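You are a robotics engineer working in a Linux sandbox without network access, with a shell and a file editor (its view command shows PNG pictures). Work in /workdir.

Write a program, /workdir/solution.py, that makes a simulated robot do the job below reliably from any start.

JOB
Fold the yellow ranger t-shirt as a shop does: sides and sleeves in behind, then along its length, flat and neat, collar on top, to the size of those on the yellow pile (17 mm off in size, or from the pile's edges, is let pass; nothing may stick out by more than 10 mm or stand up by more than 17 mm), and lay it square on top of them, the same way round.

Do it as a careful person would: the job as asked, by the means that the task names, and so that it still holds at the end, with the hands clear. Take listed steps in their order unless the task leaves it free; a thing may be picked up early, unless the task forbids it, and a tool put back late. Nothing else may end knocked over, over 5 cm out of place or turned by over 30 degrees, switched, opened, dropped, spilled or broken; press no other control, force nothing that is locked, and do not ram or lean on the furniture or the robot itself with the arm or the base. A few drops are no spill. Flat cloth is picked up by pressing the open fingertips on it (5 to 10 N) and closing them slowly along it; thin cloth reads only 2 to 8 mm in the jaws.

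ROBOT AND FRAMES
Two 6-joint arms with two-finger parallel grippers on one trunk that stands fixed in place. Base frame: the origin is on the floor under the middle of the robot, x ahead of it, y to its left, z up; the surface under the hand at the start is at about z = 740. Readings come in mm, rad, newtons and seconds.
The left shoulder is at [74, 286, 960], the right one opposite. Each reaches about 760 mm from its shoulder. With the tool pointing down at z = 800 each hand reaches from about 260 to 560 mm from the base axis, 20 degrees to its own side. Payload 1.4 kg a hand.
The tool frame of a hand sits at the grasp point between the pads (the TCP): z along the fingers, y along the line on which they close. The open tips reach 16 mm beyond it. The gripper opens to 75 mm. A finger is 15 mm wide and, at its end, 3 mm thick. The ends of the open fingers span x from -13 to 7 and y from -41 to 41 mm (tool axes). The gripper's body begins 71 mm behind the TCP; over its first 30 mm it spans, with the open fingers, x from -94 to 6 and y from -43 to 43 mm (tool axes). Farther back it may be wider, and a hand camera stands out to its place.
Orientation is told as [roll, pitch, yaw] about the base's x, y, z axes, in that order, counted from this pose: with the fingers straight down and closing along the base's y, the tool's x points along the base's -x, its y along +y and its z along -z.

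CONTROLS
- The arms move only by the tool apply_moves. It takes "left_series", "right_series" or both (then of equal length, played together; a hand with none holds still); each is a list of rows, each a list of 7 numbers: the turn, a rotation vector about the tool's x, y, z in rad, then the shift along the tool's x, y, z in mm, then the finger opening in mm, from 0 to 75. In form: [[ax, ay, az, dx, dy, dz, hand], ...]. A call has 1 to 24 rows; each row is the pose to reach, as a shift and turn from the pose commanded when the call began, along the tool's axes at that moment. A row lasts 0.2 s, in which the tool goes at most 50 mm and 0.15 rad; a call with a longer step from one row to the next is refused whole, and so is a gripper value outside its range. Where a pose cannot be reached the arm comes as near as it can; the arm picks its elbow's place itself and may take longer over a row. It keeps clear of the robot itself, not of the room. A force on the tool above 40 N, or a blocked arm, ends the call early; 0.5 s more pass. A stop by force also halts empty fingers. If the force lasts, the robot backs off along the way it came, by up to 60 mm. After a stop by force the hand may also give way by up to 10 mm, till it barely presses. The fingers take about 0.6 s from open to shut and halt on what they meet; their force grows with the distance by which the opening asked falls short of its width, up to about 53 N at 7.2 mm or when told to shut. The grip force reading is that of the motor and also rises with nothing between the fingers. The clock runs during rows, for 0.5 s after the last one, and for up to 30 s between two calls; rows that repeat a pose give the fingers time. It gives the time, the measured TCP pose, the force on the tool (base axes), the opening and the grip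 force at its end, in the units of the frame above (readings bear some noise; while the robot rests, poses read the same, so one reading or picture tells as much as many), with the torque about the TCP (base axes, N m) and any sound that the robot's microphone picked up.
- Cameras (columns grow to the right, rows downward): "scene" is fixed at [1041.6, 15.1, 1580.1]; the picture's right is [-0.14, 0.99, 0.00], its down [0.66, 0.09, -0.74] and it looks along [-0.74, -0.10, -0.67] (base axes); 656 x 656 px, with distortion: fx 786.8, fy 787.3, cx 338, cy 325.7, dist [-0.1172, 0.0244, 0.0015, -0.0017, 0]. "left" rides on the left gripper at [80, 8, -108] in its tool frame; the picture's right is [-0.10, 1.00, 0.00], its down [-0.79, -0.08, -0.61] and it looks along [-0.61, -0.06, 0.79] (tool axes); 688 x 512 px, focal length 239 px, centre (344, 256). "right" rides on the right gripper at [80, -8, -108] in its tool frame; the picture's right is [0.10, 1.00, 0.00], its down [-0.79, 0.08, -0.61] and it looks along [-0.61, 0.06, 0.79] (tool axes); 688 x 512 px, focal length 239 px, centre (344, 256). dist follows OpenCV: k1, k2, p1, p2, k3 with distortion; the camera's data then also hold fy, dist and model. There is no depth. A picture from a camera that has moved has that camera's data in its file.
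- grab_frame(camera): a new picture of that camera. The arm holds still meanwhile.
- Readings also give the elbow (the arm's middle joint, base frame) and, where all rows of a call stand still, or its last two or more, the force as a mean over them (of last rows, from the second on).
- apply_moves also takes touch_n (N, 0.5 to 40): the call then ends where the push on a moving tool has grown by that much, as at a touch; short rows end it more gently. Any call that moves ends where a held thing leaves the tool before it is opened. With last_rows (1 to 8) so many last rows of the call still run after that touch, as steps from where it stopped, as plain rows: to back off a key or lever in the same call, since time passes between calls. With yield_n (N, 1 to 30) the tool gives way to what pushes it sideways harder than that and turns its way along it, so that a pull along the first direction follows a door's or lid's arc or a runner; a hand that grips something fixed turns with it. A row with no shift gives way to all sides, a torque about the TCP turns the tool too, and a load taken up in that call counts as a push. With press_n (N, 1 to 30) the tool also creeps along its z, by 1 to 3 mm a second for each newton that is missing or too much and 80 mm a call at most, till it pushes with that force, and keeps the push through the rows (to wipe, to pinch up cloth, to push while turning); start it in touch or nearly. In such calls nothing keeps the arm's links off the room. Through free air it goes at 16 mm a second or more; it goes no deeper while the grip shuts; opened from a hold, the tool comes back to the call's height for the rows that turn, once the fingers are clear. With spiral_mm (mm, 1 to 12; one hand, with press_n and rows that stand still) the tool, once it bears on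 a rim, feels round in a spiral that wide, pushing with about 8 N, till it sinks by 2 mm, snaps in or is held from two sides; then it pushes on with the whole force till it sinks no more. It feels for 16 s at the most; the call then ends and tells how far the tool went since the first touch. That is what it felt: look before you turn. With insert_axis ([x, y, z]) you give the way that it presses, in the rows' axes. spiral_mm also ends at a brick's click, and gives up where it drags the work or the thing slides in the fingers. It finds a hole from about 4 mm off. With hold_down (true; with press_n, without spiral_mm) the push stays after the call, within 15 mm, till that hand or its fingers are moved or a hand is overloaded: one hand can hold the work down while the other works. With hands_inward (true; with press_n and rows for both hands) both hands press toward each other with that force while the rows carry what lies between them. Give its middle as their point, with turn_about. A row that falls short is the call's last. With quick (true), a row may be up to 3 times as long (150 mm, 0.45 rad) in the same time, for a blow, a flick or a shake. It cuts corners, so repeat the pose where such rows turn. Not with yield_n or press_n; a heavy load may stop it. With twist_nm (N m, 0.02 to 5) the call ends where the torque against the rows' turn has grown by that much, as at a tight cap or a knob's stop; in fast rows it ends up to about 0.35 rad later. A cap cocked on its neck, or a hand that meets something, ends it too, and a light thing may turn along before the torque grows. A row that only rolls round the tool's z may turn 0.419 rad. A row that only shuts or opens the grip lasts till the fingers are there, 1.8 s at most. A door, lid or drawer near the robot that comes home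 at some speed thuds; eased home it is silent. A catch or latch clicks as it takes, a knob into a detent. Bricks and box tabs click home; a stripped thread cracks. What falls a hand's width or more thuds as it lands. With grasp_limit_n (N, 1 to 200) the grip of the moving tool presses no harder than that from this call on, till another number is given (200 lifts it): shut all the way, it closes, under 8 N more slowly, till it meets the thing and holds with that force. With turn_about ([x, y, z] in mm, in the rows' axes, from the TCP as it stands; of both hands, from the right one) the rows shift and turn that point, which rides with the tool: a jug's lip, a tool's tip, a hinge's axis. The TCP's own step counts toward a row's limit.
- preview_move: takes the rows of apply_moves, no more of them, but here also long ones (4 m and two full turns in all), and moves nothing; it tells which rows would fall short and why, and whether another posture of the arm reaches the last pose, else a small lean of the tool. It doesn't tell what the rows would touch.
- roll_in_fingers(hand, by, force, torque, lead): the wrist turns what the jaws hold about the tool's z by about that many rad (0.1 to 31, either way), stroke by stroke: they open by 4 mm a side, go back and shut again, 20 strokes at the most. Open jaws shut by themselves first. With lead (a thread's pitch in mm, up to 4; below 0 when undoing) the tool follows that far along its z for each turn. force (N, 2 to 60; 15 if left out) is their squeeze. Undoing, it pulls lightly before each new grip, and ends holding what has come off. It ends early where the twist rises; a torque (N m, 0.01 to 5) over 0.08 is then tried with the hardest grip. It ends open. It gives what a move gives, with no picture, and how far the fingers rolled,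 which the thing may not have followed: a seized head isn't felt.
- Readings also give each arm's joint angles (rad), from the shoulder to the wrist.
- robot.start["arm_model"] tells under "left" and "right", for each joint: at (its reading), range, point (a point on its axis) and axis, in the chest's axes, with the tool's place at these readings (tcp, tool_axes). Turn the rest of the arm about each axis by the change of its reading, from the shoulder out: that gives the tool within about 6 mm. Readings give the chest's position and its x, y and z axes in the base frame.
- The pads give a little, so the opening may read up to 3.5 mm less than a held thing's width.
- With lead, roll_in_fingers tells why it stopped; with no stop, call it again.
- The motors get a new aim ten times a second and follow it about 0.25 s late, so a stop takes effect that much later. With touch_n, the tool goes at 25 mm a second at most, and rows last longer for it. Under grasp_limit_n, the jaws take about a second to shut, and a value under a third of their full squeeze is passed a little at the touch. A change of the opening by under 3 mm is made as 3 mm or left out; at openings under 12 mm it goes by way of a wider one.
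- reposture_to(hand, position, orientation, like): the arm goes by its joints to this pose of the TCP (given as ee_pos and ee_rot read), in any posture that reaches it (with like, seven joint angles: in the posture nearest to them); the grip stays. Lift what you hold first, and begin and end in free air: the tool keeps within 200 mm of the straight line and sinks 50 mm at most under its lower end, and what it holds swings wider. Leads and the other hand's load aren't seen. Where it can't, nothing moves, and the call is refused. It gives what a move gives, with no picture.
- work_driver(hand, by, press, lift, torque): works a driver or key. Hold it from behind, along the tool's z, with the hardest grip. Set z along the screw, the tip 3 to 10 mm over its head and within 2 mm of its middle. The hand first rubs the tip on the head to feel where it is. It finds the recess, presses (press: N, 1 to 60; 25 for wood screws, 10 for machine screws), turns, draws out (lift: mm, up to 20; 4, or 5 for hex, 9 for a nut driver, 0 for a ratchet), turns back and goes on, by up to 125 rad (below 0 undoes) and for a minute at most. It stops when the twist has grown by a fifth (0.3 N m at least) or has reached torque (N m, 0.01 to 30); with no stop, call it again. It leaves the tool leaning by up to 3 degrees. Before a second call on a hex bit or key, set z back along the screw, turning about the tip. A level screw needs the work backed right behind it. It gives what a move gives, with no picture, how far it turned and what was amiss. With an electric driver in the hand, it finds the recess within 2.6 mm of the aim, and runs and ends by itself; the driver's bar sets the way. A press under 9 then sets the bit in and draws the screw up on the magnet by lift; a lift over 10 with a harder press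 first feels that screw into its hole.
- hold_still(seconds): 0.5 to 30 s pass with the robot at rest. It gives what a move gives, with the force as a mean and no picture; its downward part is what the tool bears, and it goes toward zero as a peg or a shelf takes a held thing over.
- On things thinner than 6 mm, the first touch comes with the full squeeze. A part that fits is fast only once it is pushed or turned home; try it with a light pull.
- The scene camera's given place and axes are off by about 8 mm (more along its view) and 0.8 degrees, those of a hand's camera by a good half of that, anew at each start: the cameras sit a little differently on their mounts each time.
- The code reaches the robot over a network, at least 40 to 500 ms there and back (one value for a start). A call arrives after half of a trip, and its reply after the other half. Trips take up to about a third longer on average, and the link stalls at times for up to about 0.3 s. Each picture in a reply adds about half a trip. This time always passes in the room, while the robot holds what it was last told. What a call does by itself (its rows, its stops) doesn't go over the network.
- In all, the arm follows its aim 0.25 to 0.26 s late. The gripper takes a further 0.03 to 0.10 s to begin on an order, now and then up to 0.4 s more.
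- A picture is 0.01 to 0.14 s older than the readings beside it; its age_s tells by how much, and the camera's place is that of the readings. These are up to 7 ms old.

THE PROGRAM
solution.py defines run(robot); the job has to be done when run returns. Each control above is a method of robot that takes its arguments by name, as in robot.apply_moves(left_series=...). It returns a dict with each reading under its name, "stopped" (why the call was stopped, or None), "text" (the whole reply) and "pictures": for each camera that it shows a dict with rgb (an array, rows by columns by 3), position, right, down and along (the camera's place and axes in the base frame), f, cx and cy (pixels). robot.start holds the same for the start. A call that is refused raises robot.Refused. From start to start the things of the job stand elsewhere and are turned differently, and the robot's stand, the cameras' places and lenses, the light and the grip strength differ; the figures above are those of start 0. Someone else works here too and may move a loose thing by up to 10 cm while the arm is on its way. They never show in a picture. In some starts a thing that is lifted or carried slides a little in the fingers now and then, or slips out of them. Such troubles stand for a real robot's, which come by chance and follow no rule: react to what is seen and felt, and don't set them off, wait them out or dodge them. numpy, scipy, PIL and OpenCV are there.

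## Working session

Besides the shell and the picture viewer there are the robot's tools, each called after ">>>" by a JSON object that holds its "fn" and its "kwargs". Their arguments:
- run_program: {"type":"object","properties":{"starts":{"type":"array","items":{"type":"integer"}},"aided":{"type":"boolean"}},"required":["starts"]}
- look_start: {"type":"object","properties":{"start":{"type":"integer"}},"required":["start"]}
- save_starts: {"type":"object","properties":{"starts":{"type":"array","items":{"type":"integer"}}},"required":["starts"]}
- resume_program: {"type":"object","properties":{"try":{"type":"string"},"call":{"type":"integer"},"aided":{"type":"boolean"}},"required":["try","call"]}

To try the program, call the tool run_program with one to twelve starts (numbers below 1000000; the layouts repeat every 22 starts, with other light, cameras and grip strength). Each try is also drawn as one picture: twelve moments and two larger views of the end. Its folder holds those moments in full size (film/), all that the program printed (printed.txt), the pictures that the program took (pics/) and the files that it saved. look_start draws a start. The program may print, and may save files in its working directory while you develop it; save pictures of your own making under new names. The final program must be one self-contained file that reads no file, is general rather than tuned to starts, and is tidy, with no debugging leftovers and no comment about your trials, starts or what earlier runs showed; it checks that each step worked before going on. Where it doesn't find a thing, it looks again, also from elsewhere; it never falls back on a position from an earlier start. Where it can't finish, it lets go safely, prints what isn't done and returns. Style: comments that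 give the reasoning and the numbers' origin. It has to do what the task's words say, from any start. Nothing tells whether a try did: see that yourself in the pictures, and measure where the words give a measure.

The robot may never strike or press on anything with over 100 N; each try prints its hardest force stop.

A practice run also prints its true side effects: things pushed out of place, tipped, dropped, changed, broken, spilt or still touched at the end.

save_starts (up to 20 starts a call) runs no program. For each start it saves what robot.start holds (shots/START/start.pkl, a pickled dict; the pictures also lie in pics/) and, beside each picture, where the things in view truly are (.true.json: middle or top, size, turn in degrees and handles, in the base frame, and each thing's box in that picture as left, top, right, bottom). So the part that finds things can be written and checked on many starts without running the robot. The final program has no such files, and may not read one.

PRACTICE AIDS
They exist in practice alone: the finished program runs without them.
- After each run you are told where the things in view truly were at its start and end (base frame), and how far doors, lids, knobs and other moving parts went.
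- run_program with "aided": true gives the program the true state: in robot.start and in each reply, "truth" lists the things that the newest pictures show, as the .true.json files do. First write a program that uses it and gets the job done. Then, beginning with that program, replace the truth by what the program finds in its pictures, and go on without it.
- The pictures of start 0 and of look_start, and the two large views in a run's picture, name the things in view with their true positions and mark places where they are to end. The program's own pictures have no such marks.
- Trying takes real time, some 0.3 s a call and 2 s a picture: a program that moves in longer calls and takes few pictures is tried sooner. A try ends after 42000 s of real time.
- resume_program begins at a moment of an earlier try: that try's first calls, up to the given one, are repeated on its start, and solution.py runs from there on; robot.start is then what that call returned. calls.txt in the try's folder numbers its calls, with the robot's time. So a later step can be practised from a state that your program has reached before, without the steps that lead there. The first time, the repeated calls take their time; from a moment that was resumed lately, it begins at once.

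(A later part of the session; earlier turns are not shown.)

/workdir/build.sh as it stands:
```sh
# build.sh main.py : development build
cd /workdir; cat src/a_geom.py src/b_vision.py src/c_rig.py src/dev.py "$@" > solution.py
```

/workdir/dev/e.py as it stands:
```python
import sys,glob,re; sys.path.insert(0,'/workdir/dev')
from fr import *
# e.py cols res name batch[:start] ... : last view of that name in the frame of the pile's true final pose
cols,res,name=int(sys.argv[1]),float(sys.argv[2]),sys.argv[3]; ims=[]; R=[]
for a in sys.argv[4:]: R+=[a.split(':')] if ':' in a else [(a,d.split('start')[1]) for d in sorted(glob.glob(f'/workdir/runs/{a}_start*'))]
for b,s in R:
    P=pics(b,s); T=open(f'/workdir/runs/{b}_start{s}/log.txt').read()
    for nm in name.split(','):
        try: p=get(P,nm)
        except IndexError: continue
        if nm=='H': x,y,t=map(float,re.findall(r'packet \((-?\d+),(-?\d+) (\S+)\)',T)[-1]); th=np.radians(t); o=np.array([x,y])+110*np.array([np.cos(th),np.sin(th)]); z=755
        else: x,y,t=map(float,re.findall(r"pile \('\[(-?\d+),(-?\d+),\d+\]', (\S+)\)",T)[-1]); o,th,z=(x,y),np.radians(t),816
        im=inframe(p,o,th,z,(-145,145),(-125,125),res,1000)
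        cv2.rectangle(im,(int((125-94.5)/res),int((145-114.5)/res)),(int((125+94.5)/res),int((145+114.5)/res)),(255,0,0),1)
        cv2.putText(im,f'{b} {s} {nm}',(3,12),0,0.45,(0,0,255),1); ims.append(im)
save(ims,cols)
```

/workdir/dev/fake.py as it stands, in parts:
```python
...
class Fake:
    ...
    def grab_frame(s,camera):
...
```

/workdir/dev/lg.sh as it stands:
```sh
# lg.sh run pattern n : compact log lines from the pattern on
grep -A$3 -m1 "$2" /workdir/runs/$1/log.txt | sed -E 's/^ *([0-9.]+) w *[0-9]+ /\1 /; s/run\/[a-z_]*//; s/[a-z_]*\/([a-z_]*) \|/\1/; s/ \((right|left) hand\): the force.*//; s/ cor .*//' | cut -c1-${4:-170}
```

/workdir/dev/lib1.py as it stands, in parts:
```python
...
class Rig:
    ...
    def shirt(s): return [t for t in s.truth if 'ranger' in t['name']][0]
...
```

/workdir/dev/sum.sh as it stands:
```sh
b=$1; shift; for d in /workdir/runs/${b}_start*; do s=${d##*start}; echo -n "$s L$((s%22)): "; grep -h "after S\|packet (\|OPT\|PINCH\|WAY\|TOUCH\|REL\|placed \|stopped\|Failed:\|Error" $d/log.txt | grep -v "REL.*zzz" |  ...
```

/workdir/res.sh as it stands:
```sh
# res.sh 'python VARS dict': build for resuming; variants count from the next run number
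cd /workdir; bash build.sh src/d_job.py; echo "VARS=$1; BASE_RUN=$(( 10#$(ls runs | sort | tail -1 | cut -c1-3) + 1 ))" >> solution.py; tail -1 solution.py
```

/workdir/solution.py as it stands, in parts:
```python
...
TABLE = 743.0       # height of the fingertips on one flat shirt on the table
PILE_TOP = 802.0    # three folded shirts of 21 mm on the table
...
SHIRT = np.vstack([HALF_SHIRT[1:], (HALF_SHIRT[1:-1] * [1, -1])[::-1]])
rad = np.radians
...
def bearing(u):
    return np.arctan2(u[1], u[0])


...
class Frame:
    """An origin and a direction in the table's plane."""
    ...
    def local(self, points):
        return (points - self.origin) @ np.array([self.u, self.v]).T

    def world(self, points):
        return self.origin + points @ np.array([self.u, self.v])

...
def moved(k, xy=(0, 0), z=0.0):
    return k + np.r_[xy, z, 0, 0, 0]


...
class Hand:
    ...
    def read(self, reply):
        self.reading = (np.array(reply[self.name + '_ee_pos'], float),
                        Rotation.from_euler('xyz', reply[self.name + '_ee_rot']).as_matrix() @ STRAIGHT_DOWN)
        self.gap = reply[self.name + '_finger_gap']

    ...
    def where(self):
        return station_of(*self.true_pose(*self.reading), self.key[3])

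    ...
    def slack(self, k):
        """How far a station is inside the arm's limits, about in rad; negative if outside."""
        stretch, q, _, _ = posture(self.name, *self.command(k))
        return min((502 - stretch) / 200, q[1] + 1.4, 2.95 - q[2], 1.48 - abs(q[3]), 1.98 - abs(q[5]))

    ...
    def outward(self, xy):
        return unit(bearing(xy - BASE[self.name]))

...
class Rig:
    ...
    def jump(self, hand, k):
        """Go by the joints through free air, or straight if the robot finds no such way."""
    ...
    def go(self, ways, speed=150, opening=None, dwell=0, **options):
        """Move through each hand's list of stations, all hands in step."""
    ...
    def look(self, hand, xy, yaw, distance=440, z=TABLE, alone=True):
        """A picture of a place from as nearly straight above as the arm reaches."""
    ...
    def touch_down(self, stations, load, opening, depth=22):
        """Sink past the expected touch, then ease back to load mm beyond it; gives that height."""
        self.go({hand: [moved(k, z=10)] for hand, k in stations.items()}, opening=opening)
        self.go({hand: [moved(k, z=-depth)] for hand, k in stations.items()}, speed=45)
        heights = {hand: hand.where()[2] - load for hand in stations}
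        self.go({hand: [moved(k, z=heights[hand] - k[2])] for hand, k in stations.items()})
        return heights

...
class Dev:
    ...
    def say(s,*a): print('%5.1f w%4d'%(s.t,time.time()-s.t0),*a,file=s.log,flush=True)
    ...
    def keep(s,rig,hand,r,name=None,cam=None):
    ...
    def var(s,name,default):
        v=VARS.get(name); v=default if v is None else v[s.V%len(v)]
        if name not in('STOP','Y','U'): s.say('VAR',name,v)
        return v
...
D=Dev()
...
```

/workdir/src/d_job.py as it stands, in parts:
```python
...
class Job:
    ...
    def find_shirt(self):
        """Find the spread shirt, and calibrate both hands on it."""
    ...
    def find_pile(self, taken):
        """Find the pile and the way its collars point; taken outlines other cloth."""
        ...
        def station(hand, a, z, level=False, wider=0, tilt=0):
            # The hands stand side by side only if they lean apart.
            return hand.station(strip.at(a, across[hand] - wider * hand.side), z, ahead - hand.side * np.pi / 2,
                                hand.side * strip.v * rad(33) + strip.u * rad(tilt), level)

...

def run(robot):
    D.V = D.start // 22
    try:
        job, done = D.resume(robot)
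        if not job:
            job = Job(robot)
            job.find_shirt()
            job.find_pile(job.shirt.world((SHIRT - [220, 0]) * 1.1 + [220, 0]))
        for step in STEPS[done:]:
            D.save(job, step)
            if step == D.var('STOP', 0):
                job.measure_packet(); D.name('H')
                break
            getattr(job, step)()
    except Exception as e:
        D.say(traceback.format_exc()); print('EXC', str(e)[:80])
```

>>> {"fn": "run_program", "kwargs": {"starts": [4158,4165,4199,4182,4211,4213,4244,4228,4246,4261,4274,4282], "aided": true}}

```text
start 4158: the program ran to its end; ended at 146 s after 110 calls; force stops 0; side effects: ranger tee is still touched; picture: runs/028_start4158/film.png
truly, at the start (base frame, mm): yellow ranger t-shirt middle [431.0, -85.0, 742.0], its own corners (two of the hem, then the upper outer ends) [[186.0, 62.0, 742.0], [214.0, -270.0, 742.0], [566.0, -327.0, 743.0], [524.0, 176.0, 743.0]], the middle of its top edge [633.0, -68.0, 742.0], 100% lying open; folded yellow t-shirt middle [354.0, -588.0, 792.0], turned -120.0 degrees; folded yellow t-shirt middle [359.0, -590.0, 771.0], turned -119.0 degrees; folded yellow t-shirt middle [356.0, -583.0, 750.0], turned -122.0 degrees
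truly, at the end (base frame, mm): yellow ranger t-shirt middle [454.0, -43.0, 748.0], its own corners (two of the hem, then the upper outer ends) [[672.0, -5.0, 748.0], [670.0, -59.0, 755.0], [352.0, 1.0, 760.0], [332.0, -111.0, 750.0]], the middle of its top edge [273.0, -50.0, 750.0], 48% lying open; folded yellow t-shirt middle [354.0, -588.0, 792.0], turned -120.0 degrees; folded yellow t-shirt middle [356.0, -583.0, 750.0], turned -122.0 degrees; folded yellow t-shirt middle [359.0, -590.0, 771.0], turned -119.0 degrees
EXC the fingers got no hold of the shoulders

start 4165: the program ran to its end; ended at 185 s after 135 calls; force stops 0; side effects: none; picture: runs/028_start4165/film.png
truly, at the start (base frame, mm): yellow ranger t-shirt middle [519.0, -52.0, 742.0], its own corners (two of the hem, then the upper outer ends) [[252.0, 50.0, 742.0], [338.0, -272.0, 742.0], [694.0, -266.0, 743.0], [565.0, 222.0, 743.0]], the middle of its top edge [715.0, 0.0, 742.0], 100% lying open; folded yellow t-shirt middle [412.0, -484.0, 792.0], turned -102.0 degrees; folded yellow t-shirt middle [421.0, -495.0, 771.0], turned -101.0 degrees; folded yellow t-shirt middle [416.0, -487.0, 750.0], turned -103.0 degrees
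truly, at the end (base frame, mm): yellow ranger t-shirt middle [390.0, -494.0, 813.0], its own corners (two of the hem, then the upper outer ends) [[479.0, -467.0, 809.0], [454.0, -533.0, 811.0], [403.0, -482.0, 811.0], [413.0, -533.0, 824.0]], the middle of its top edge [516.0, -528.0, 804.0], 32% lying open; folded yellow t-shirt middle [412.0, -486.0, 792.0], turned -103.0 degrees; folded yellow t-shirt middle [421.0, -495.0, 771.0], turned -101.0 degrees; folded yellow t-shirt middle [416.0, -487.0, 750.0], turned -103.0 degrees

start 4199: the program ran to its end; ended at 234 s after 134 calls; force stops 0; side effects: none; picture: runs/028_start4199/film.png
truly, at the start (base frame, mm): yellow ranger t-shirt middle [541.0, -52.0, 742.0], its own corners (two of the hem, then the upper outer ends) [[324.0, 134.0, 742.0], [296.0, -198.0, 742.0], [634.0, -313.0, 743.0], [676.0, 190.0, 743.0]], the middle of its top edge [743.0, -69.0, 742.0], 100% lying open; folded yellow t-shirt middle [500.0, -491.0, 792.0], turned -122.0 degrees; folded yellow t-shirt middle [505.0, -494.0, 771.0], turned -121.0 degrees; folded yellow t-shirt middle [503.0, -487.0, 750.0], turned -123.0 degrees
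truly, at the end (base frame, mm): yellow ranger t-shirt middle [493.0, -496.0, 816.0], its own corners (two of the hem, then the upper outer ends) [[580.0, -536.0, 814.0], [528.0, -570.0, 810.0], [542.0, -489.0, 829.0], [513.0, -443.0, 811.0]], the middle of its top edge [587.0, -557.0, 804.0], 28% lying open; folded yellow t-shirt middle [492.0, -522.0, 792.0], turned -148.0 degrees; folded yellow t-shirt middle [505.0, -494.0, 771.0], turned -121.0 degrees; folded yellow t-shirt middle [503.0, -487.0, 750.0], turned -123.0 degrees

start 4182: the program ran to its end; ended at 216 s after 135 calls; force stops 0; side effects: none; picture: runs/028_start4182/film.png
truly, at the start (base frame, mm): yellow ranger t-shirt middle [412.0, -39.0, 742.0], its own corners (two of the hem, then the upper outer ends) [[198.0, 150.0, 742.0], [165.0, -182.0, 742.0], [501.0, -301.0, 743.0], [551.0, 201.0, 743.0]], the middle of its top edge [614.0, -59.0, 742.0], 100% lying open; folded yellow t-shirt middle [347.0, -488.0, 792.0], turned -115.0 degrees; folded yellow t-shirt middle [354.0, -491.0, 771.0], turned -114.0 degrees; folded yellow t-shirt middle [351.0, -482.0, 750.0], turned -117.0 degrees
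truly, at the end (base frame, mm): yellow ranger t-shirt middle [326.0, -498.0, 814.0], its own corners (two of the hem, then the upper outer ends) [[431.0, -476.0, 809.0], [390.0, -566.0, 812.0], [314.0, -584.0, 804.0], [360.0, -544.0, 827.0]], the middle of its top edge [437.0, -525.0, 804.0], 28% lying open; folded yellow t-shirt middle [347.0, -488.0, 792.0], turned -115.0 degrees; folded yellow t-shirt middle [354.0, -491.0, 771.0], turned -114.0 degrees; folded yellow t-shirt middle [351.0, -482.0, 750.0], turned -117.0 degrees

start 4211: the program ran to its end; ended at 212 s after 136 calls; force stops 0; side effects: none; picture: runs/028_start4211/film.png
truly, at the start (base frame, mm): yellow ranger t-shirt middle [489.0, -21.0, 742.0], its own corners (two of the hem, then the upper outer ends) [[314.0, 205.0, 742.0], [220.0, -115.0, 742.0], [527.0, -295.0, 743.0], [671.0, 188.0, 743.0]], the middle of its top edge [683.0, -79.0, 742.0], 100% lying open; folded yellow t-shirt middle [500.0, -496.0, 792.0], turned -112.0 degrees; folded yellow t-shirt middle [507.0, -500.0, 771.0], turned -111.0 degrees; folded yellow t-shirt middle [503.0, -491.0, 750.0], turned -114.0 degrees
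truly, at the end (base frame, mm): yellow ranger t-shirt middle [496.0, -503.0, 814.0], its own corners (two of the hem, then the upper outer ends) [[592.0, -507.0, 814.0], [555.0, -547.0, 816.0], [557.0, -490.0, 822.0], [532.0, -528.0, 821.0]], the middle of its top edge [592.0, -558.0, 804.0], 29% lying open; folded yellow t-shirt middle [493.0, -522.0, 792.0], turned -131.0 degrees; folded yellow t-shirt middle [507.0, -500.0, 771.0], turned -111.0 degrees; folded yellow t-shirt middle [503.0, -491.0, 750.0], turned -114.0 degrees

start 4213: the program ran to its end; ended at 191 s after 133 calls; force stops 0; side effects: none; picture: runs/028_start4213/film.png
truly, at the start (base frame, mm): yellow ranger t-shirt middle [512.0, 94.0, 742.0], its own corners (two of the hem, then the upper outer ends) [[244.0, 191.0, 742.0], [334.0, -129.0, 742.0], [691.0, -118.0, 743.0], [554.0, 367.0, 743.0]], the middle of its top edge [707.0, 148.0, 742.0], 100% lying open; folded yellow t-shirt middle [376.0, -346.0, 792.0], turned -101.0 degrees; folded yellow t-shirt middle [385.0, -357.0, 771.0], turned -100.0 degrees; folded yellow t-shirt middle [380.0, -349.0, 750.0], turned -102.0 degrees
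truly, at the end (base frame, mm): yellow ranger t-shirt middle [357.0, -353.0, 813.0], its own corners (two of the hem, then the upper outer ends) [[449.0, -309.0, 809.0], [432.0, -376.0, 812.0], [389.0, -332.0, 807.0], [402.0, -396.0, 817.0]], the middle of its top edge [471.0, -357.0, 804.0], 30% lying open; folded yellow t-shirt middle [375.0, -349.0, 792.0], turned -103.0 degrees; folded yellow t-shirt middle [385.0, -357.0, 771.0], turned -100.0 degrees; folded yellow t-shirt middle [380.0, -349.0, 750.0], turned -102.0 degrees

start 4244: the program ran to its end; ended at 186 s after 134 calls; force stops 0; side effects: none; picture: runs/028_start4244/film.png
truly, at the start (base frame, mm): yellow ranger t-shirt middle [492.0, -115.0, 742.0], its own corners (two of the hem, then the upper outer ends) [[210.0, -67.0, 742.0], [356.0, -366.0, 742.0], [705.0, -292.0, 743.0], [485.0, 162.0, 743.0]], the middle of its top edge [674.0, -27.0, 742.0], 100% lying open
truly, at the end (base frame, mm): yellow ranger t-shirt middle [493.0, -557.0, 812.0], its own corners (two of the hem, then the upper outer ends) [[581.0, -567.0, 811.0], [553.0, -617.0, 812.0], [504.0, -592.0, 812.0], [529.0, -501.0, 808.0]], the middle of its top edge [602.0, -605.0, 804.0], 30% lying open; folded yellow t-shirt middle [490.0, -586.0, 792.0], turned -125.0 degrees; folded yellow t-shirt middle [503.0, -563.0, 771.0], turned -102.0 degrees; folded yellow t-shirt middle [498.0, -554.0, 750.0], turned -105.0 degrees

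start 4228: the program ran to its end; ended at 210 s after 132 calls; force stops 0; side effects: none; picture: runs/028_start4228/film.png
truly, at the start (base frame, mm): yellow ranger t-shirt middle [421.0, -91.0, 742.0], its own corners (two of the hem, then the upper outer ends) [[186.0, 70.0, 742.0], [193.0, -263.0, 742.0], [541.0, -341.0, 743.0], [530.0, 164.0, 743.0]], the middle of its top edge [624.0, -87.0, 742.0], 100% lying open; folded yellow t-shirt middle [298.0, -412.0, 792.0], turned -92.0 degrees; folded yellow t-shirt middle [308.0, -415.0, 771.0], turned -91.0 degrees; folded yellow t-shirt middle [302.0, -411.0, 750.0], turned -94.0 degrees
truly, at the end (base frame, mm): yellow ranger t-shirt middle [285.0, -423.0, 813.0], its own corners (two of the hem, then the upper outer ends) [[380.0, -375.0, 809.0], [357.0, -456.0, 813.0], [325.0, -379.0, 811.0], [315.0, -473.0, 818.0]], the middle of its top edge [398.0, -408.0, 804.0], 28% lying open; folded yellow t-shirt middle [298.0, -413.0, 792.0], turned -93.0 degrees; folded yellow t-shirt middle [308.0, -415.0, 771.0], turned -91.0 degrees; folded yellow t-shirt middle [302.0, -411.0, 750.0], turned -94.0 degrees

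start 4246: the program ran to its end; ended at 205 s after 141 calls; force stops 0; side effects: none; picture: runs/028_start4246/film.png
truly, at the start (base frame, mm): yellow ranger t-shirt middle [431.0, -85.0, 742.0], its own corners (two of the hem, then the upper outer ends) [[186.0, 62.0, 742.0], [214.0, -270.0, 742.0], [566.0, -327.0, 743.0], [524.0, 176.0, 743.0]], the middle of its top edge [633.0, -68.0, 742.0], 100% lying open; folded yellow t-shirt middle [354.0, -588.0, 792.0], turned -120.0 degrees; folded yellow t-shirt middle [359.0, -590.0, 771.0], turned -119.0 degrees; folded yellow t-shirt middle [356.0, -583.0, 750.0], turned -122.0 degrees
truly, at the end (base frame, mm): yellow ranger t-shirt middle [348.0, -596.0, 816.0], its own corners (two of the hem, then the upper outer ends) [[444.0, -604.0, 807.0], [390.0, -678.0, 812.0], [334.0, -676.0, 812.0], [365.0, -624.0, 807.0]], the middle of its top edge [454.0, -623.0, 804.0], 27% lying open; folded yellow t-shirt middle [353.0, -589.0, 792.0], turned -122.0 degrees; folded yellow t-shirt middle [359.0, -590.0, 771.0], turned -119.0 degrees; folded yellow t-shirt middle [356.0, -583.0, 750.0], turned -122.0 degrees

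start 4261: the program ran to its end; ended at 195 s after 133 calls; force stops 0; side effects: none; picture: runs/028_start4261/film.png
truly, at the start (base frame, mm): yellow ranger t-shirt middle [418.0, -136.0, 742.0], its own corners (two of the hem, then the upper outer ends) [[179.0, 20.0, 742.0], [194.0, -313.0, 742.0], [544.0, -383.0, 743.0], [521.0, 121.0, 743.0]], the middle of its top edge [621.0, -127.0, 742.0], 100% lying open; folded yellow t-shirt middle [389.0, -618.0, 792.0], turned -71.0 degrees; folded yellow t-shirt middle [400.0, -617.0, 771.0], turned -70.0 degrees; folded yellow t-shirt middle [393.0, -612.0, 750.0], turned -72.0 degrees
truly, at the end (base frame, mm): yellow ranger t-shirt middle [375.0, -620.0, 814.0], its own corners (two of the hem, then the upper outer ends) [[442.0, -502.0, 806.0], [479.0, -614.0, 818.0], [428.0, -639.0, 812.0], [401.0, -639.0, 825.0]], the middle of its top edge [470.0, -582.0, 811.0], 28% lying open; folded yellow t-shirt middle [389.0, -617.0, 792.0], turned -71.0 degrees; folded yellow t-shirt middle [400.0, -617.0, 771.0], turned -70.0 degrees; folded yellow t-shirt middle [393.0, -612.0, 750.0], turned -72.0 degrees

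start 4274: the program ran to its end; ended at 200 s after 134 calls; force stops 0; side effects: none; picture: runs/028_start4274/film.png
truly, at the start (base frame, mm): yellow ranger t-shirt middle [406.0, 2.0, 742.0], its own corners (two of the hem, then the upper outer ends) [[170.0, 161.0, 742.0], [180.0, -172.0, 742.0], [529.0, -247.0, 743.0], [513.0, 258.0, 743.0]], the middle of its top edge [609.0, 8.0, 742.0], 100% lying open; folded yellow t-shirt middle [380.0, -442.0, 792.0], turned -113.0 degrees; folded yellow t-shirt middle [387.0, -446.0, 771.0], turned -112.0 degrees; folded yellow t-shirt middle [383.0, -437.0, 750.0], turned -114.0 degrees
truly, at the end (base frame, mm): yellow ranger t-shirt middle [374.0, -444.0, 814.0], its own corners (two of the hem, then the upper outer ends) [[463.0, -439.0, 812.0], [446.0, -499.0, 812.0], [424.0, -407.0, 825.0], [410.0, -420.0, 816.0]], the middle of its top edge [483.0, -477.0, 804.0], 28% lying open; folded yellow t-shirt middle [373.0, -459.0, 792.0], turned -117.0 degrees; folded yellow t-shirt middle [387.0, -446.0, 771.0], turned -112.0 degrees; folded yellow t-shirt middle [383.0, -437.0, 750.0], turned -114.0 degrees

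start 4282: the program ran to its end; ended at 210 s after 134 calls; force stops 0; side effects: none; picture: runs/028_start4282/film.png
truly, at the start (base frame, mm): yellow ranger t-shirt middle [537.0, 94.0, 742.0], its own corners (two of the hem, then the upper outer ends) [[278.0, 213.0, 742.0], [342.0, -114.0, 742.0], [698.0, -132.0, 743.0], [601.0, 364.0, 743.0]], the middle of its top edge [736.0, 133.0, 742.0], 100% lying open; folded yellow t-shirt middle [400.0, -286.0, 792.0], turned -84.0 degrees; folded yellow t-shirt middle [412.0, -282.0, 771.0], turned -83.0 degrees; folded yellow t-shirt middle [406.0, -279.0, 750.0], turned -86.0 degrees
truly, at the end (base frame, mm): yellow ranger t-shirt middle [382.0, -288.0, 813.0], its own corners (two of the hem, then the upper outer ends) [[466.0, -221.0, 812.0], [462.0, -305.0, 811.0], [411.0, -269.0, 813.0], [411.0, -326.0, 816.0]], the middle of its top edge [493.0, -262.0, 804.0], 28% lying open; folded yellow t-shirt middle [397.0, -299.0, 792.0], turned -88.0 degrees; folded yellow t-shirt middle [412.0, -282.0, 771.0], turned -83.0 degrees; folded yellow t-shirt middle [406.0, -279.0, 750.0], turned -86.0 degrees
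```

```bash
cd /workdir; sed -i 's/| grep -v "REL.\*zzz"/| grep -v "measure_placed |"/' dev/sum.sh; bash dev/sum.sh 028; python dev/e.py 6 1.2 H,end 028
```

```text
4158 L0: r3.0;l3.4;S [82 90];r3.0;l2.9;l4.6;r0.0;r0.0;r0.0;r0.0;<run_path>.Failed: the fingers got no hold of the shoulders;
4165 L7: r2.7;l3.2;S [98 94];r2.7;l3.5;l2.4;r3.8
   pk 0.6 227 x 205;OPT [38 -66] [37 40 0 45] 0.04;TOUCH -7.2;stopped the force on t;r7.6;WAY 20 turn [50 0 -62] lean 45
   REL nose [77 -47] mid [53 21] turn 39.0 top 908.0 pm [0 -2] -1
   REL nose [8 -13] mid [8 -3] turn 5.2 top 907.0 pm [0 -2] -1
   REL nose [-4 -21] mid [-5 -12] turn 5.0 top 834.0 pm [0 -2] -1;sz 209 184
   REL nose [-3 -23] mid [-3 -13] turn 5.6 top 831.0 pm [0 -2] -1;sz 208 187;
4182 L2: r3.8;l5.0;S [99 86];r2.6;l2.9;l3.8;r3.1
   pk 2.6 211 x 198;OPT [38 -66] [37 40 0 45] 0.03;TOUCH -6.8;stopped the force on t;r8.4;WAY 20 turn [39 0 -67] lean 45
   REL nose [98 -64] mid [64 15] turn 47.0 top 919.0 pm [0 0] 0
   REL nose [22 -26] mid [19 -3] turn 12.5 top 907.0 pm [0 0] 0
   REL nose [5 -32] mid [3 -12] turn 10.3 top 840.0 pm [0 0] 0;sz 191 175
   REL nose [0 -33] mid [-2 -14] turn 10.1 top 837.0 pm [0 0] 0;sz 196 179;
4199 L19: l2.9;r3.1;S [99 84];l2.9;r3.1;l3.4;r4.0
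   pk -7.5 204 x 198;OPT [38 -66] [37 60 0 45] 0.05;TOUCH -4.2;r7.6;WAY 20 turn [68 -0 -92] lean 46
   REL nose [128 -3] mid [47 101] turn 75.5 top 923.0 pm [10 -31] -26
   REL nose [10 -4] mid [4 33] turn 20.1 top 901.0 pm [10 -31] -26
   REL nose [4 -17] mid [-4 23] turn 21.8 top 840.0 pm [10 -31] -26;sz 194 174
   REL nose [12 -22] mid [2 21] turn 23.7 top 837.0 pm [10 -31] -26;sz 190 182;
4211 L9: l2.9;r4.0;S [97 84];l2.3;r3.2;l3.4;r4.0
   pk -6.5 210 x 200;OPT [38 -66] [37 60 0 45] 0.06;TOUCH -3.9;stopped the force on t;r7.5;WAY 60 turn [71 -28 -58] lean 47
   REL nose [94 -22] mid [50 65] turn 53.6 top 917.0 pm [3 -27] -19
   REL nose [23 -6] mid [18 29] turn 18.9 top 898.0 pm [3 -27] -19
   REL nose [11 -17] mid [5 17] turn 18.3 top 839.0 pm [3 -27] -19;sz 196 188
   REL nose [9 -18] mid [4 16] turn 18.3 top 838.0 pm [3 -27] -19;sz 198 189;
4213 L11: r3.7;l3.9;S [96 90];r2.5;l2.8;l3.7;r4.6
   pk 3.2 217 x 193;OPT [38 -66] [37 40 15 45] 0.02;TOUCH -1.5;r7.1;WAY 60 turn [43 -19 -38] lean 45
   REL nose [59 -47] mid [39 17] turn 36.1 top 899.0 pm [-0 -3] -2
   REL nose [15 -25] mid [12 1] turn 14.0 top 904.0 pm [-0 -3] -2
   REL nose [3 -31] mid [1 -9] turn 11.9 top 836.0 pm [-0 -3] -2;sz 198 187
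   REL nose [-1 -30] mid [-3 -9] turn 11.4 top 833.0 pm [-0 -3] -2;sz 202 185;
4228 L4: r3.5;l4.1;S [99 88];r2.5;l2.5;l4.4;r3.7
   pk 2.7 211 x 188;OPT [38 -65] [37 40 0 45] 0.02;TOUCH -2.5;r8.2;WAY 20 turn [30 0 -35] lean 45
   REL nose [77 -46] mid [57 16] turn 35.2 top 899.0 pm [-1 -1] -1
   REL nose [22 -18] mid [21 1] turn 9.8 top 896.0 pm [-1 -1] -1
   REL nose [8 -25] mid [6 -4] turn 11.0 top 838.0 pm [0 -1] -1;sz 189 176
   REL nose [2 -24] mid [-0 -5] turn 10.0 top 835.0 pm [0 -1] -1;sz 194 176;
4244 L20: r3.0;l3.6;S [87 85];r2.1;l3.3;l2.4;r4.5
   pk -1.2 218 x 193;OPT [38 -66] [37 50 0 45] 0.03;TOUCH -3.5;r7.2;WAY 20 turn [61 0 -73] lean 45
   REL nose [97 -11] mid [42 83] turn 60.5 top 888.0 pm [4 -34] -22
   REL nose [15 2] mid [8 39] turn 20.1 top 890.0 pm [4 -34] -22
   REL nose [7 -10] mid [0 28] turn 20.4 top 839.0 pm [4 -34] -22;sz 202 185
   REL nose [7 -11] mid [0 26] turn 20.3 top 835.0 pm [4 -34] -22;sz 203 187;
4246 L0: r3.6;l4.2;S [83 92];r2.7;l2.1;l3.4;r0.0;r2.9
   pk 2.0 215 x 204;OPT [38 -66] [37 50 0 45] 0.04;TOUCH -13.3;r8.2;WAY 20 turn [42 0 -73] lean 45
   REL nose [106 -41] mid [69 40] turn 49.0 top 910.0 pm [-0 -1] -2
   REL nose [25 -16] mid [23 7] turn 12.6 top 906.0 pm [-0 -1] -2
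   REL nose [12 -23] mid [10 -3] turn 10.7 top 847.0 pm [-0 -1] -2;sz 196 165
   REL nose [12 -25] mid [10 -5] turn 10.5 top 846.0 pm [-0 -1] -2;sz 197 167;
4261 L15: r3.2;l4.3;S [79 88];r2.2;l3.2;l2.5;r4.0
   pk 3.3 214 x 196;OPT [38 -66] [37 0 15 45] -0.1;TOUCH -4.6;r6.5;WAY 20 turn [44 0 -28] lean 48
   REL nose [68 -20] mid [60 18] turn 21.1 top 912.0 pm [0 -0] 0
   REL nose [23 -13] mid [21 10] turn 12.3 top 912.0 pm [0 -0] 0
   REL nose [9 -18] mid [7 2] turn 10.8 top 844.0 pm [0 1] 0;sz 185 193
   REL nose [7 -18] mid [5 1] turn 10.5 top 840.0 pm [0 1] 0;sz 186 193;
4274 L6: l3.8;r4.4;S [95 82];l2.7;r2.3;l2.3;r2.9
   pk -9.0 206 x 200;OPT [38 -66] [37 70 0 45] 0.06;TOUCH -4.7;r7.1;WAY 60 turn [59 -24 -49] lean 45
   REL nose [83 -35] mid [49 43] turn 46.4 top 896.0 pm [1 -18] -4
   REL nose [25 0] mid [21 27] turn 14.5 top 894.0 pm [0 -18] -4
   REL nose [12 -5] mid [9 18] turn 12.3 top 838.0 pm [0 -18] -4;sz 198 182
   REL nose [10 -8] mid [8 17] turn 13.1 top 834.0 pm [0 -18] -4;sz 200 185;
4282 L14: r3.8;l3.8;S [93 86];r2.4;l2.8;l3.1;r2.1
   pk -0.0 215 x 194;OPT [38 -66] [37 30 0 45] 0.05;TOUCH -4.1;stopped the force on t;r7.7;WAY 60 turn [48 -14 -28] lean 45
   REL nose [61 -20] mid [48 31] turn 28.7 top 901.0 pm [-4 -13] -4
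   REL nose [20 -1] mid [18 18] turn 10.3 top 904.0 pm [-4 -13] -4
   REL nose [4 -7] mid [2 9] turn 8.7 top 837.0 pm [-4 -13] -4;sz 198 177
   REL nose [1 -8] mid [-1 8] turn 8.7 top 834.0 pm [-4 -13] -4;sz 201 179;
```

View /workdir/dev/m.png

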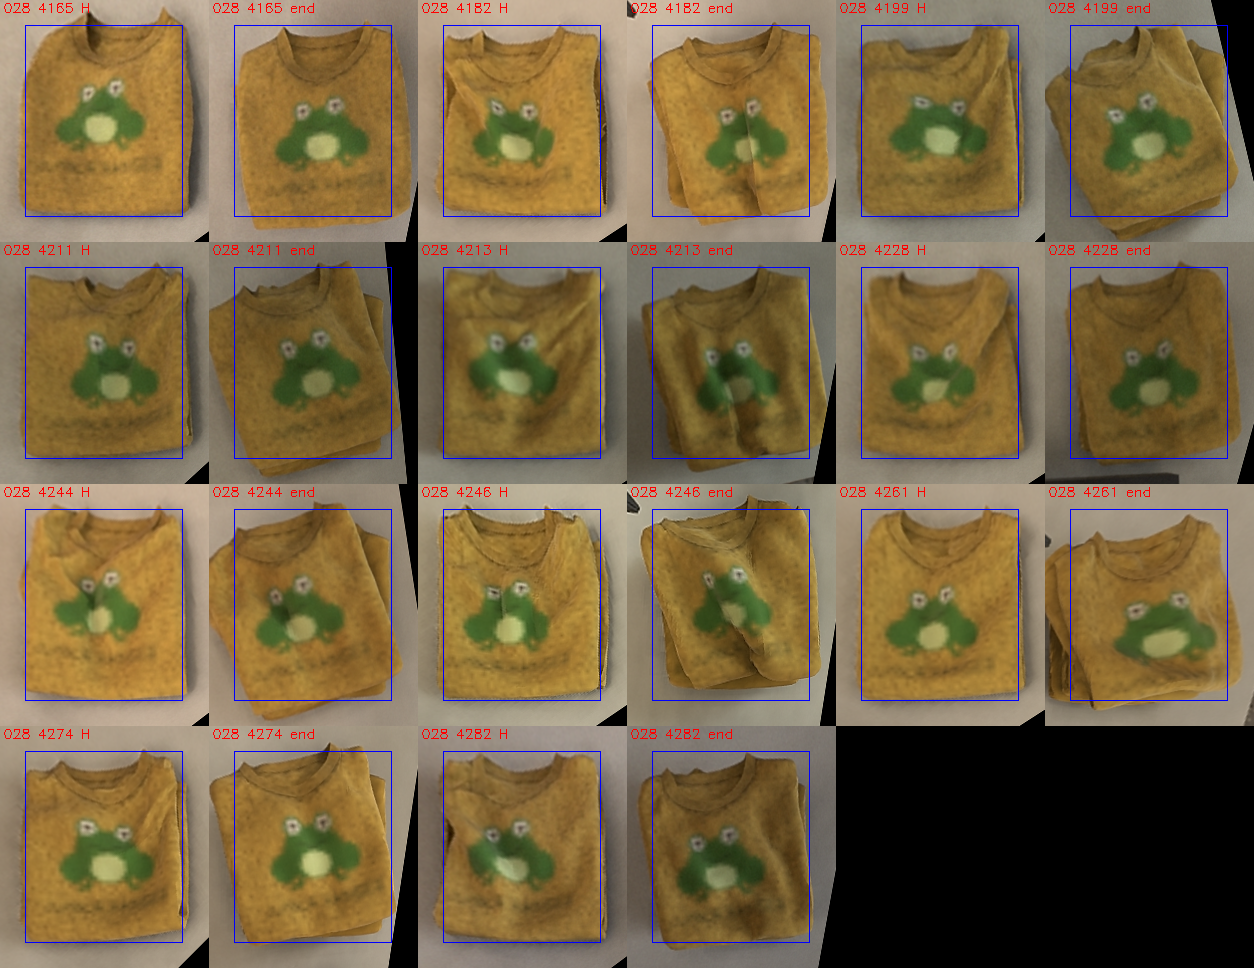

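```bash
cd /workdir; cp src/d_job.py src/d_job_028.py; python - <<'E'
s=open('src/d_job.py').read()
s=s[:s.index("def run(robot):")]+'''
def run(robot):
    D.V = D.start // 22
    try:
        job = Job(robot); rig = job.rig; hand = rig.right
        job.find_shirt()
        job.find_pile(job.shirt.world((SHIRT - [220, 0]) * 1.1 + [220, 0]))
        def show(name):
            r = robot.grab_frame(camera='right'); D.keep(rig, hand, r, name)
            P = sorted([t for t in r['truth'] if 'folded' in t['name']], key=lambda t: -t['centre'][2])
            f = Frame(P[-1]['centre'][:2], rad(P[-1]['yaw'] + 90))
            D.say('PILE', name, f, [(f.local(np.array(t['centre'][:2])).round().tolist(), t['yaw'] - P[-1]['yaw']) for t in P[:-1]])
            return Frame(P[0]['centre'][:2], rad(P[0]['yaw'] + 90))
        pile = job.pile; f0 = f = show('start'); shift = pile.middle - f.origin
        load, speed, opening = D.var('P', 0)
        for i, way in enumerate(([-20, 130], [20, -130], [-20, 130])):
            xy = f.origin + shift; yaw = bearing(hand.outward(xy))
            at = lambda xy, z: hand.station(xy, z, yaw, level=True)
            rig.jump(hand, at(xy, PILE_TOP + 50))
            z = rig.touch_down({hand: at(xy, PILE_TOP)}, load=load, opening=opening, depth=10)[hand]
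            rig.go({hand: [at(xy + np.array(way) * s, z) for s in (.25, .5, .75, 1)]}, speed=speed)
            rig.go({hand: [moved(hand.where(), z=5), moved(hand.where(), z=60)]})
            rig.look(hand, xy + way, 0, 380, PILE_TOP); f = show('drag%d' % i)
        # back by a push on the bottom shirt's left side
        xy = f.at(0, 120) + shift; yaw = f.angle + np.pi / 2
        if hand.slack(np.r_[xy, TABLE + 8, yaw, -f.v * rad(25)]) < hand.slack(np.r_[xy, TABLE + 8, yaw - np.pi, -f.v * rad(40)]): yaw -= np.pi; tilt = 45
        else: tilt = 25
        D.say('PUSH', np.degrees(yaw), tilt)
        at = lambda xy, z: hand.station(xy, z, yaw, -f.v * rad(tilt), level=True)
        rig.jump(hand, at(xy, TABLE + 100))
        rig.go({hand: [at(xy, TABLE + 8)]}, opening=75)
        rig.go({hand: [at(xy - f.v * d, TABLE + 8) for d in (50, 100, 150)]}, speed=60)
        rig.go({hand: [at(xy - f.v * 130, TABLE + 12), at(xy - f.v * 120, TABLE + 110)]})
        rig.look(hand, f.origin - f.v * 125, 0, 380, PILE_TOP); f = show('push')
    except Exception as e:
        D.say(traceback.format_exc()); print('EXC', str(e)[:80])
'''
open('src/push_test.py','w').write(s)
E
bash build.sh src/push_test.py; echo "VARS={'P':[(15,60,75),(35,60,75),(35,150,30)]}" >> solution.py; echo $((195*22+0)) $((195*22+15)) $((196*22+0)) $((196*22+20)) $((197*22+15)) $((197*22+19))
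```

```text
4290 4305 4312 4332 4349 4353
```

>>> {"fn": "run_program", "kwargs": {"starts": [4290,4305,4312,4332,4349,4353], "aided": true}}

```text
start 4290: the program ran to its end; ended at 55 s after 57 calls; force stops 0; side effects: none; picture: runs/029_start4290/film.png
truly, at the start (base frame, mm): yellow ranger t-shirt middle [431.0, -85.0, 742.0], its own corners (two of the hem, then the upper outer ends) [[186.0, 62.0, 742.0], [214.0, -270.0, 742.0], [566.0, -327.0, 743.0], [524.0, 176.0, 743.0]], the middle of its top edge [633.0, -68.0, 742.0], 100% lying open; folded yellow t-shirt middle [354.0, -588.0, 792.0], turned -120.0 degrees; folded yellow t-shirt middle [359.0, -590.0, 771.0], turned -119.0 degrees; folded yellow t-shirt middle [356.0, -583.0, 750.0], turned -122.0 degrees
truly, at the end (base frame, mm): yellow ranger t-shirt middle [431.0, -85.0, 742.0], its own corners (two of the hem, then the upper outer ends) [[186.0, 62.0, 742.0], [214.0, -270.0, 742.0], [566.0, -327.0, 743.0], [524.0, 176.0, 743.0]], the middle of its top edge [633.0, -68.0, 742.0], 100% lying open; folded yellow t-shirt middle [313.0, -606.0, 792.0], turned -110.0 degrees; folded yellow t-shirt middle [321.0, -612.0, 771.0], turned -109.0 degrees; folded yellow t-shirt middle [318.0, -593.0, 750.0], turned -106.0 degrees

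start 4305: the program ran to its end; ended at 59 s after 57 calls; force stops 0; side effects: ranger pile was pushed out of place; picture: runs/029_start4305/film.png
truly, at the start (base frame, mm): yellow ranger t-shirt middle [418.0, -136.0, 742.0], its own corners (two of the hem, then the upper outer ends) [[179.0, 20.0, 742.0], [194.0, -313.0, 742.0], [544.0, -383.0, 743.0], [521.0, 121.0, 743.0]], the middle of its top edge [621.0, -127.0, 742.0], 100% lying open; folded yellow t-shirt middle [389.0, -618.0, 792.0], turned -71.0 degrees; folded yellow t-shirt middle [400.0, -617.0, 771.0], turned -70.0 degrees; folded yellow t-shirt middle [393.0, -612.0, 750.0], turned -72.0 degrees
truly, at the end (base frame, mm): yellow ranger t-shirt middle [418.0, -136.0, 742.0], its own corners (two of the hem, then the upper outer ends) [[179.0, 20.0, 742.0], [194.0, -313.0, 742.0], [544.0, -383.0, 743.0], [521.0, 121.0, 743.0]], the middle of its top edge [621.0, -127.0, 742.0], 100% lying open; folded yellow t-shirt middle [450.0, -598.0, 792.0], turned -58.0 degrees; folded yellow t-shirt middle [459.0, -598.0, 771.0], turned -57.0 degrees; folded yellow t-shirt middle [449.0, -595.0, 750.0], turned -58.0 degrees

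start 4312: the program ran to its end; ended at 80 s after 57 calls; force stops 0; side effects: none; picture: runs/029_start4312/film.png
truly, at the start (base frame, mm): yellow ranger t-shirt middle [431.0, -84.0, 742.0], its own corners (two of the hem, then the upper outer ends) [[186.0, 62.0, 742.0], [214.0, -270.0, 742.0], [567.0, -326.0, 743.0], [524.0, 176.0, 743.0]], the middle of its top edge [633.0, -68.0, 742.0], 100% lying open; folded yellow t-shirt middle [354.0, -588.0, 792.0], turned -120.0 degrees; folded yellow t-shirt middle [360.0, -590.0, 771.0], turned -119.0 degrees; folded yellow t-shirt middle [357.0, -583.0, 750.0], turned -122.0 degrees
truly, at the end (base frame, mm): yellow ranger t-shirt middle [431.0, -84.0, 742.0], its own corners (two of the hem, then the upper outer ends) [[186.0, 62.0, 742.0], [214.0, -270.0, 742.0], [567.0, -326.0, 743.0], [524.0, 176.0, 743.0]], the middle of its top edge [633.0, -68.0, 742.0], 100% lying open; folded yellow t-shirt middle [333.0, -629.0, 792.0], turned -122.0 degrees; folded yellow t-shirt middle [339.0, -632.0, 771.0], turned -120.0 degrees; folded yellow t-shirt middle [335.0, -625.0, 750.0], turned -123.0 degrees

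start 4332: the program ran to its end; ended at 77 s after 57 calls; force stops 0; side effects: none; picture: runs/029_start4332/film.png
truly, at the start (base frame, mm): yellow ranger t-shirt middle [492.0, -115.0, 742.0], its own corners (two of the hem, then the upper outer ends) [[210.0, -67.0, 742.0], [356.0, -366.0, 742.0], [705.0, -292.0, 743.0], [485.0, 162.0, 743.0]], the middle of its top edge [674.0, -27.0, 742.0], 100% lying open; folded yellow t-shirt middle [494.0, -552.0, 792.0], turned -103.0 degrees; folded yellow t-shirt middle [503.0, -563.0, 771.0], turned -102.0 degrees; folded yellow t-shirt middle [498.0, -554.0, 750.0], turned -105.0 degrees
truly, at the end (base frame, mm): yellow ranger t-shirt middle [492.0, -115.0, 742.0], its own corners (two of the hem, then the upper outer ends) [[210.0, -67.0, 742.0], [356.0, -366.0, 742.0], [705.0, -292.0, 743.0], [485.0, 162.0, 743.0]], the middle of its top edge [674.0, -27.0, 742.0], 100% lying open; folded yellow t-shirt middle [494.0, -567.0, 792.0], turned -105.0 degrees; folded yellow t-shirt middle [500.0, -594.0, 771.0], turned -102.0 degrees; folded yellow t-shirt middle [494.0, -586.0, 750.0], turned -104.0 degrees

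start 4349: the program ran to its end; ended at 63 s after 60 calls; force stops 0; side effects: ranger pile was pushed out of place; picture: runs/029_start4349/film.png
truly, at the start (base frame, mm): yellow ranger t-shirt middle [418.0, -136.0, 742.0], its own corners (two of the hem, then the upper outer ends) [[179.0, 20.0, 742.0], [194.0, -313.0, 742.0], [544.0, -383.0, 743.0], [521.0, 121.0, 743.0]], the middle of its top edge [621.0, -127.0, 742.0], 100% lying open; folded yellow t-shirt middle [389.0, -618.0, 792.0], turned -71.0 degrees; folded yellow t-shirt middle [400.0, -617.0, 771.0], turned -70.0 degrees; folded yellow t-shirt middle [393.0, -612.0, 750.0], turned -72.0 degrees
truly, at the end (base frame, mm): yellow ranger t-shirt middle [418.0, -136.0, 742.0], its own corners (two of the hem, then the upper outer ends) [[179.0, 20.0, 742.0], [194.0, -313.0, 742.0], [544.0, -383.0, 743.0], [521.0, 121.0, 743.0]], the middle of its top edge [621.0, -127.0, 742.0], 100% lying open; folded yellow t-shirt middle [466.0, -644.0, 792.0], turned -71.0 degrees; folded yellow t-shirt middle [476.0, -642.0, 771.0], turned -70.0 degrees; folded yellow t-shirt middle [467.0, -636.0, 750.0], turned -72.0 degrees

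start 4353: the program ran to its end; ended at 65 s after 60 calls; force stops 0; side effects: ranger pile was pushed out of place; picture: runs/029_start4353/film.png
truly, at the start (base frame, mm): yellow ranger t-shirt middle [541.0, -52.0, 742.0], its own corners (two of the hem, then the upper outer ends) [[324.0, 134.0, 742.0], [296.0, -198.0, 742.0], [634.0, -313.0, 743.0], [676.0, 190.0, 743.0]], the middle of its top edge [743.0, -69.0, 742.0], 100% lying open; folded yellow t-shirt middle [500.0, -491.0, 792.0], turned -122.0 degrees; folded yellow t-shirt middle [505.0, -494.0, 771.0], turned -121.0 degrees; folded yellow t-shirt middle [503.0, -487.0, 750.0], turned -123.0 degrees
truly, at the end (base frame, mm): yellow ranger t-shirt middle [541.0, -52.0, 742.0], its own corners (two of the hem, then the upper outer ends) [[324.0, 134.0, 742.0], [296.0, -198.0, 742.0], [634.0, -313.0, 743.0], [676.0, 190.0, 743.0]], the middle of its top edge [743.0, -69.0, 742.0], 100% lying open; folded yellow t-shirt middle [434.0, -496.0, 792.0], turned -128.0 degrees; folded yellow t-shirt middle [439.0, -501.0, 771.0], turned -127.0 degrees; folded yellow t-shirt middle [442.0, -483.0, 750.0], turned -126.0 degrees
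```

```bash
cd /workdir; for d in runs/029*; do echo $d; grep -h "VAR\|PILE\|PUSH\|Error\|Failed\|stopped" $d/log.txt | sed -E 's/^ *[0-9.]+ w *[0-9]+ //; s/\.0//g' | cut -c1-150; done; bash dev/lg.sh 029_start4312 "PILE start" 9 130
```

```text
runs/029_start4290
PILE start (356,-583 -32) [([1, -5], 2), ([6, -4], 3)]
VAR P (15, 60, 75)
PILE drag0 (347,-478 -32) [([0, -6], 2), ([7, -5], 3)]
PILE drag1 (360,-584 -20) [([-2, -3], 2), ([8, -7], 3)]
PILE drag2 (348,-478 -20) [([-3, -3], 1), ([7, -7], 3)]
PUSH 71 25
PILE push (318,-593 -16) [([-1, -14], -4), ([8, -17], -3)]
runs/029_start4305
PILE start (393,-612 18) [([-6, -4], 1), ([5, -7], 2)]
VAR P (15, 60, 75)
PILE drag0 (383,-504 18) [([-4, -4], 2), ([6, -7], 3)]
PILE drag1 (392,-612 31) [([-1, -0], 1), ([6, -5], 2)]
PILE drag2 (382,-506 31) [([-1, 1], 1), ([7, -4], 2)]
PUSH -580000000000001 45
PILE push (449,-595 32) [([-1, -3], 0), ([7, -8], 1)]
runs/029_start4312
PILE start (357,-583 -32) [([0, -6], 2), ([6, -4], 3)]
VAR P (35, 60, 75)
PILE drag0 (375,-504 -32) [([1, -5], 1), ([7, -5], 3)]
PILE drag1 (385,-592 -32) [([1, -5], 2), ([7, -5], 3)]
PILE drag2 (398,-512 -32) [([1, -5], 2), ([6, -4], 3)]
PUSH 600000000000001 25
PILE push (335,-625 -33) [([1, -4], 1), ([7, -4], 3)]
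runs/029_start4332
PILE start (498,-554 -15) [([-4, 1], 2), ([7, -7], 3)]
VAR P (35, 60, 75)
PILE drag0 (502,-461 -14) [([-3, 1], 1), ([7, -8], 2)]
PILE drag1 (516,-559 -14) [([-5, 2], 2), ([7, -7], 3)]
PILE drag2 (512,-483 -14) [([-7, 22], 2), ([8, -6], 3)]
PUSH 78 25
PILE push (494,-586 -14) [([-5, 18], -1), ([8, -6], 2)]
runs/029_start4349
PILE start (393,-612 18) [([-6, -4], 1), ([5, -7], 2)]
VAR P (35, 150, 30)
PILE drag0 (398,-527 18) [([-5, -5], 1), ([6, -7], 2)]
PILE drag1 (415,-615 17) [([-6, -6], 2), ([5, -7], 3)]
PILE drag2 (418,-529 17) [([-5, -6], 2), ([5, -7], 3)]
PUSH -71 45
PILE push (467,-636 18) [([-3, -7], 1), ([7, -8], 2)]
runs/029_start4353
PILE start (503,-487 -33) [([-0, -5], 1), ([5, -5], 2)]
VAR P (35, 150, 30)
PILE drag0 (496,-388 -33) [([-0, -5], 2), ([6, -4], 3)]
PILE drag1 (512,-489 -33) [([-0, -5], 1), ([6, -4], 2)]
PILE drag2 (509,-394 -33) [([-0, -5], 2), ([6, -4], 3)]
PUSH 58.99999999999999 25
PILE push (442,-483 -36) [([1, -15], -2), ([8, -16], -1)]
28.0 PILE start (357,-583 -32.0) [([0.0, -6.0], 2.0), ([6.0, -4.0], 3.0)]
28.0 VAR P (35, 60, 75)
30.8  | r 347,-592,846 e -2,-1,-6 F 3,-3,1 g 75.0  
32.1  | r 350,-595,819 e 0,-5,7 F -1,0,2 g 75.0  
33.6  | r 349,-594,800 e -1,-4,8 F -4,2,2 g 75.0  
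34.8  | r 351,-597,793 e 1,-7,28 F -2,3,10 g 74.9  
37.9 <module>run r 368,-514,793 e 39,-54,28 F 1,-7,15 g 74.5  
39.8 <module>run r 366,-513,845 e -3,1,-8 F 0,0,-3 g 75.0  
41.2  | r 318,-410,1044 e 1,2,-2 F 0,-1,0 g 75.0  
41.2 PILE drag0 (375,-504 -32.0) [([1.0, -5.0], 1.0), ([7.0, -5.0], 3.0)]
```

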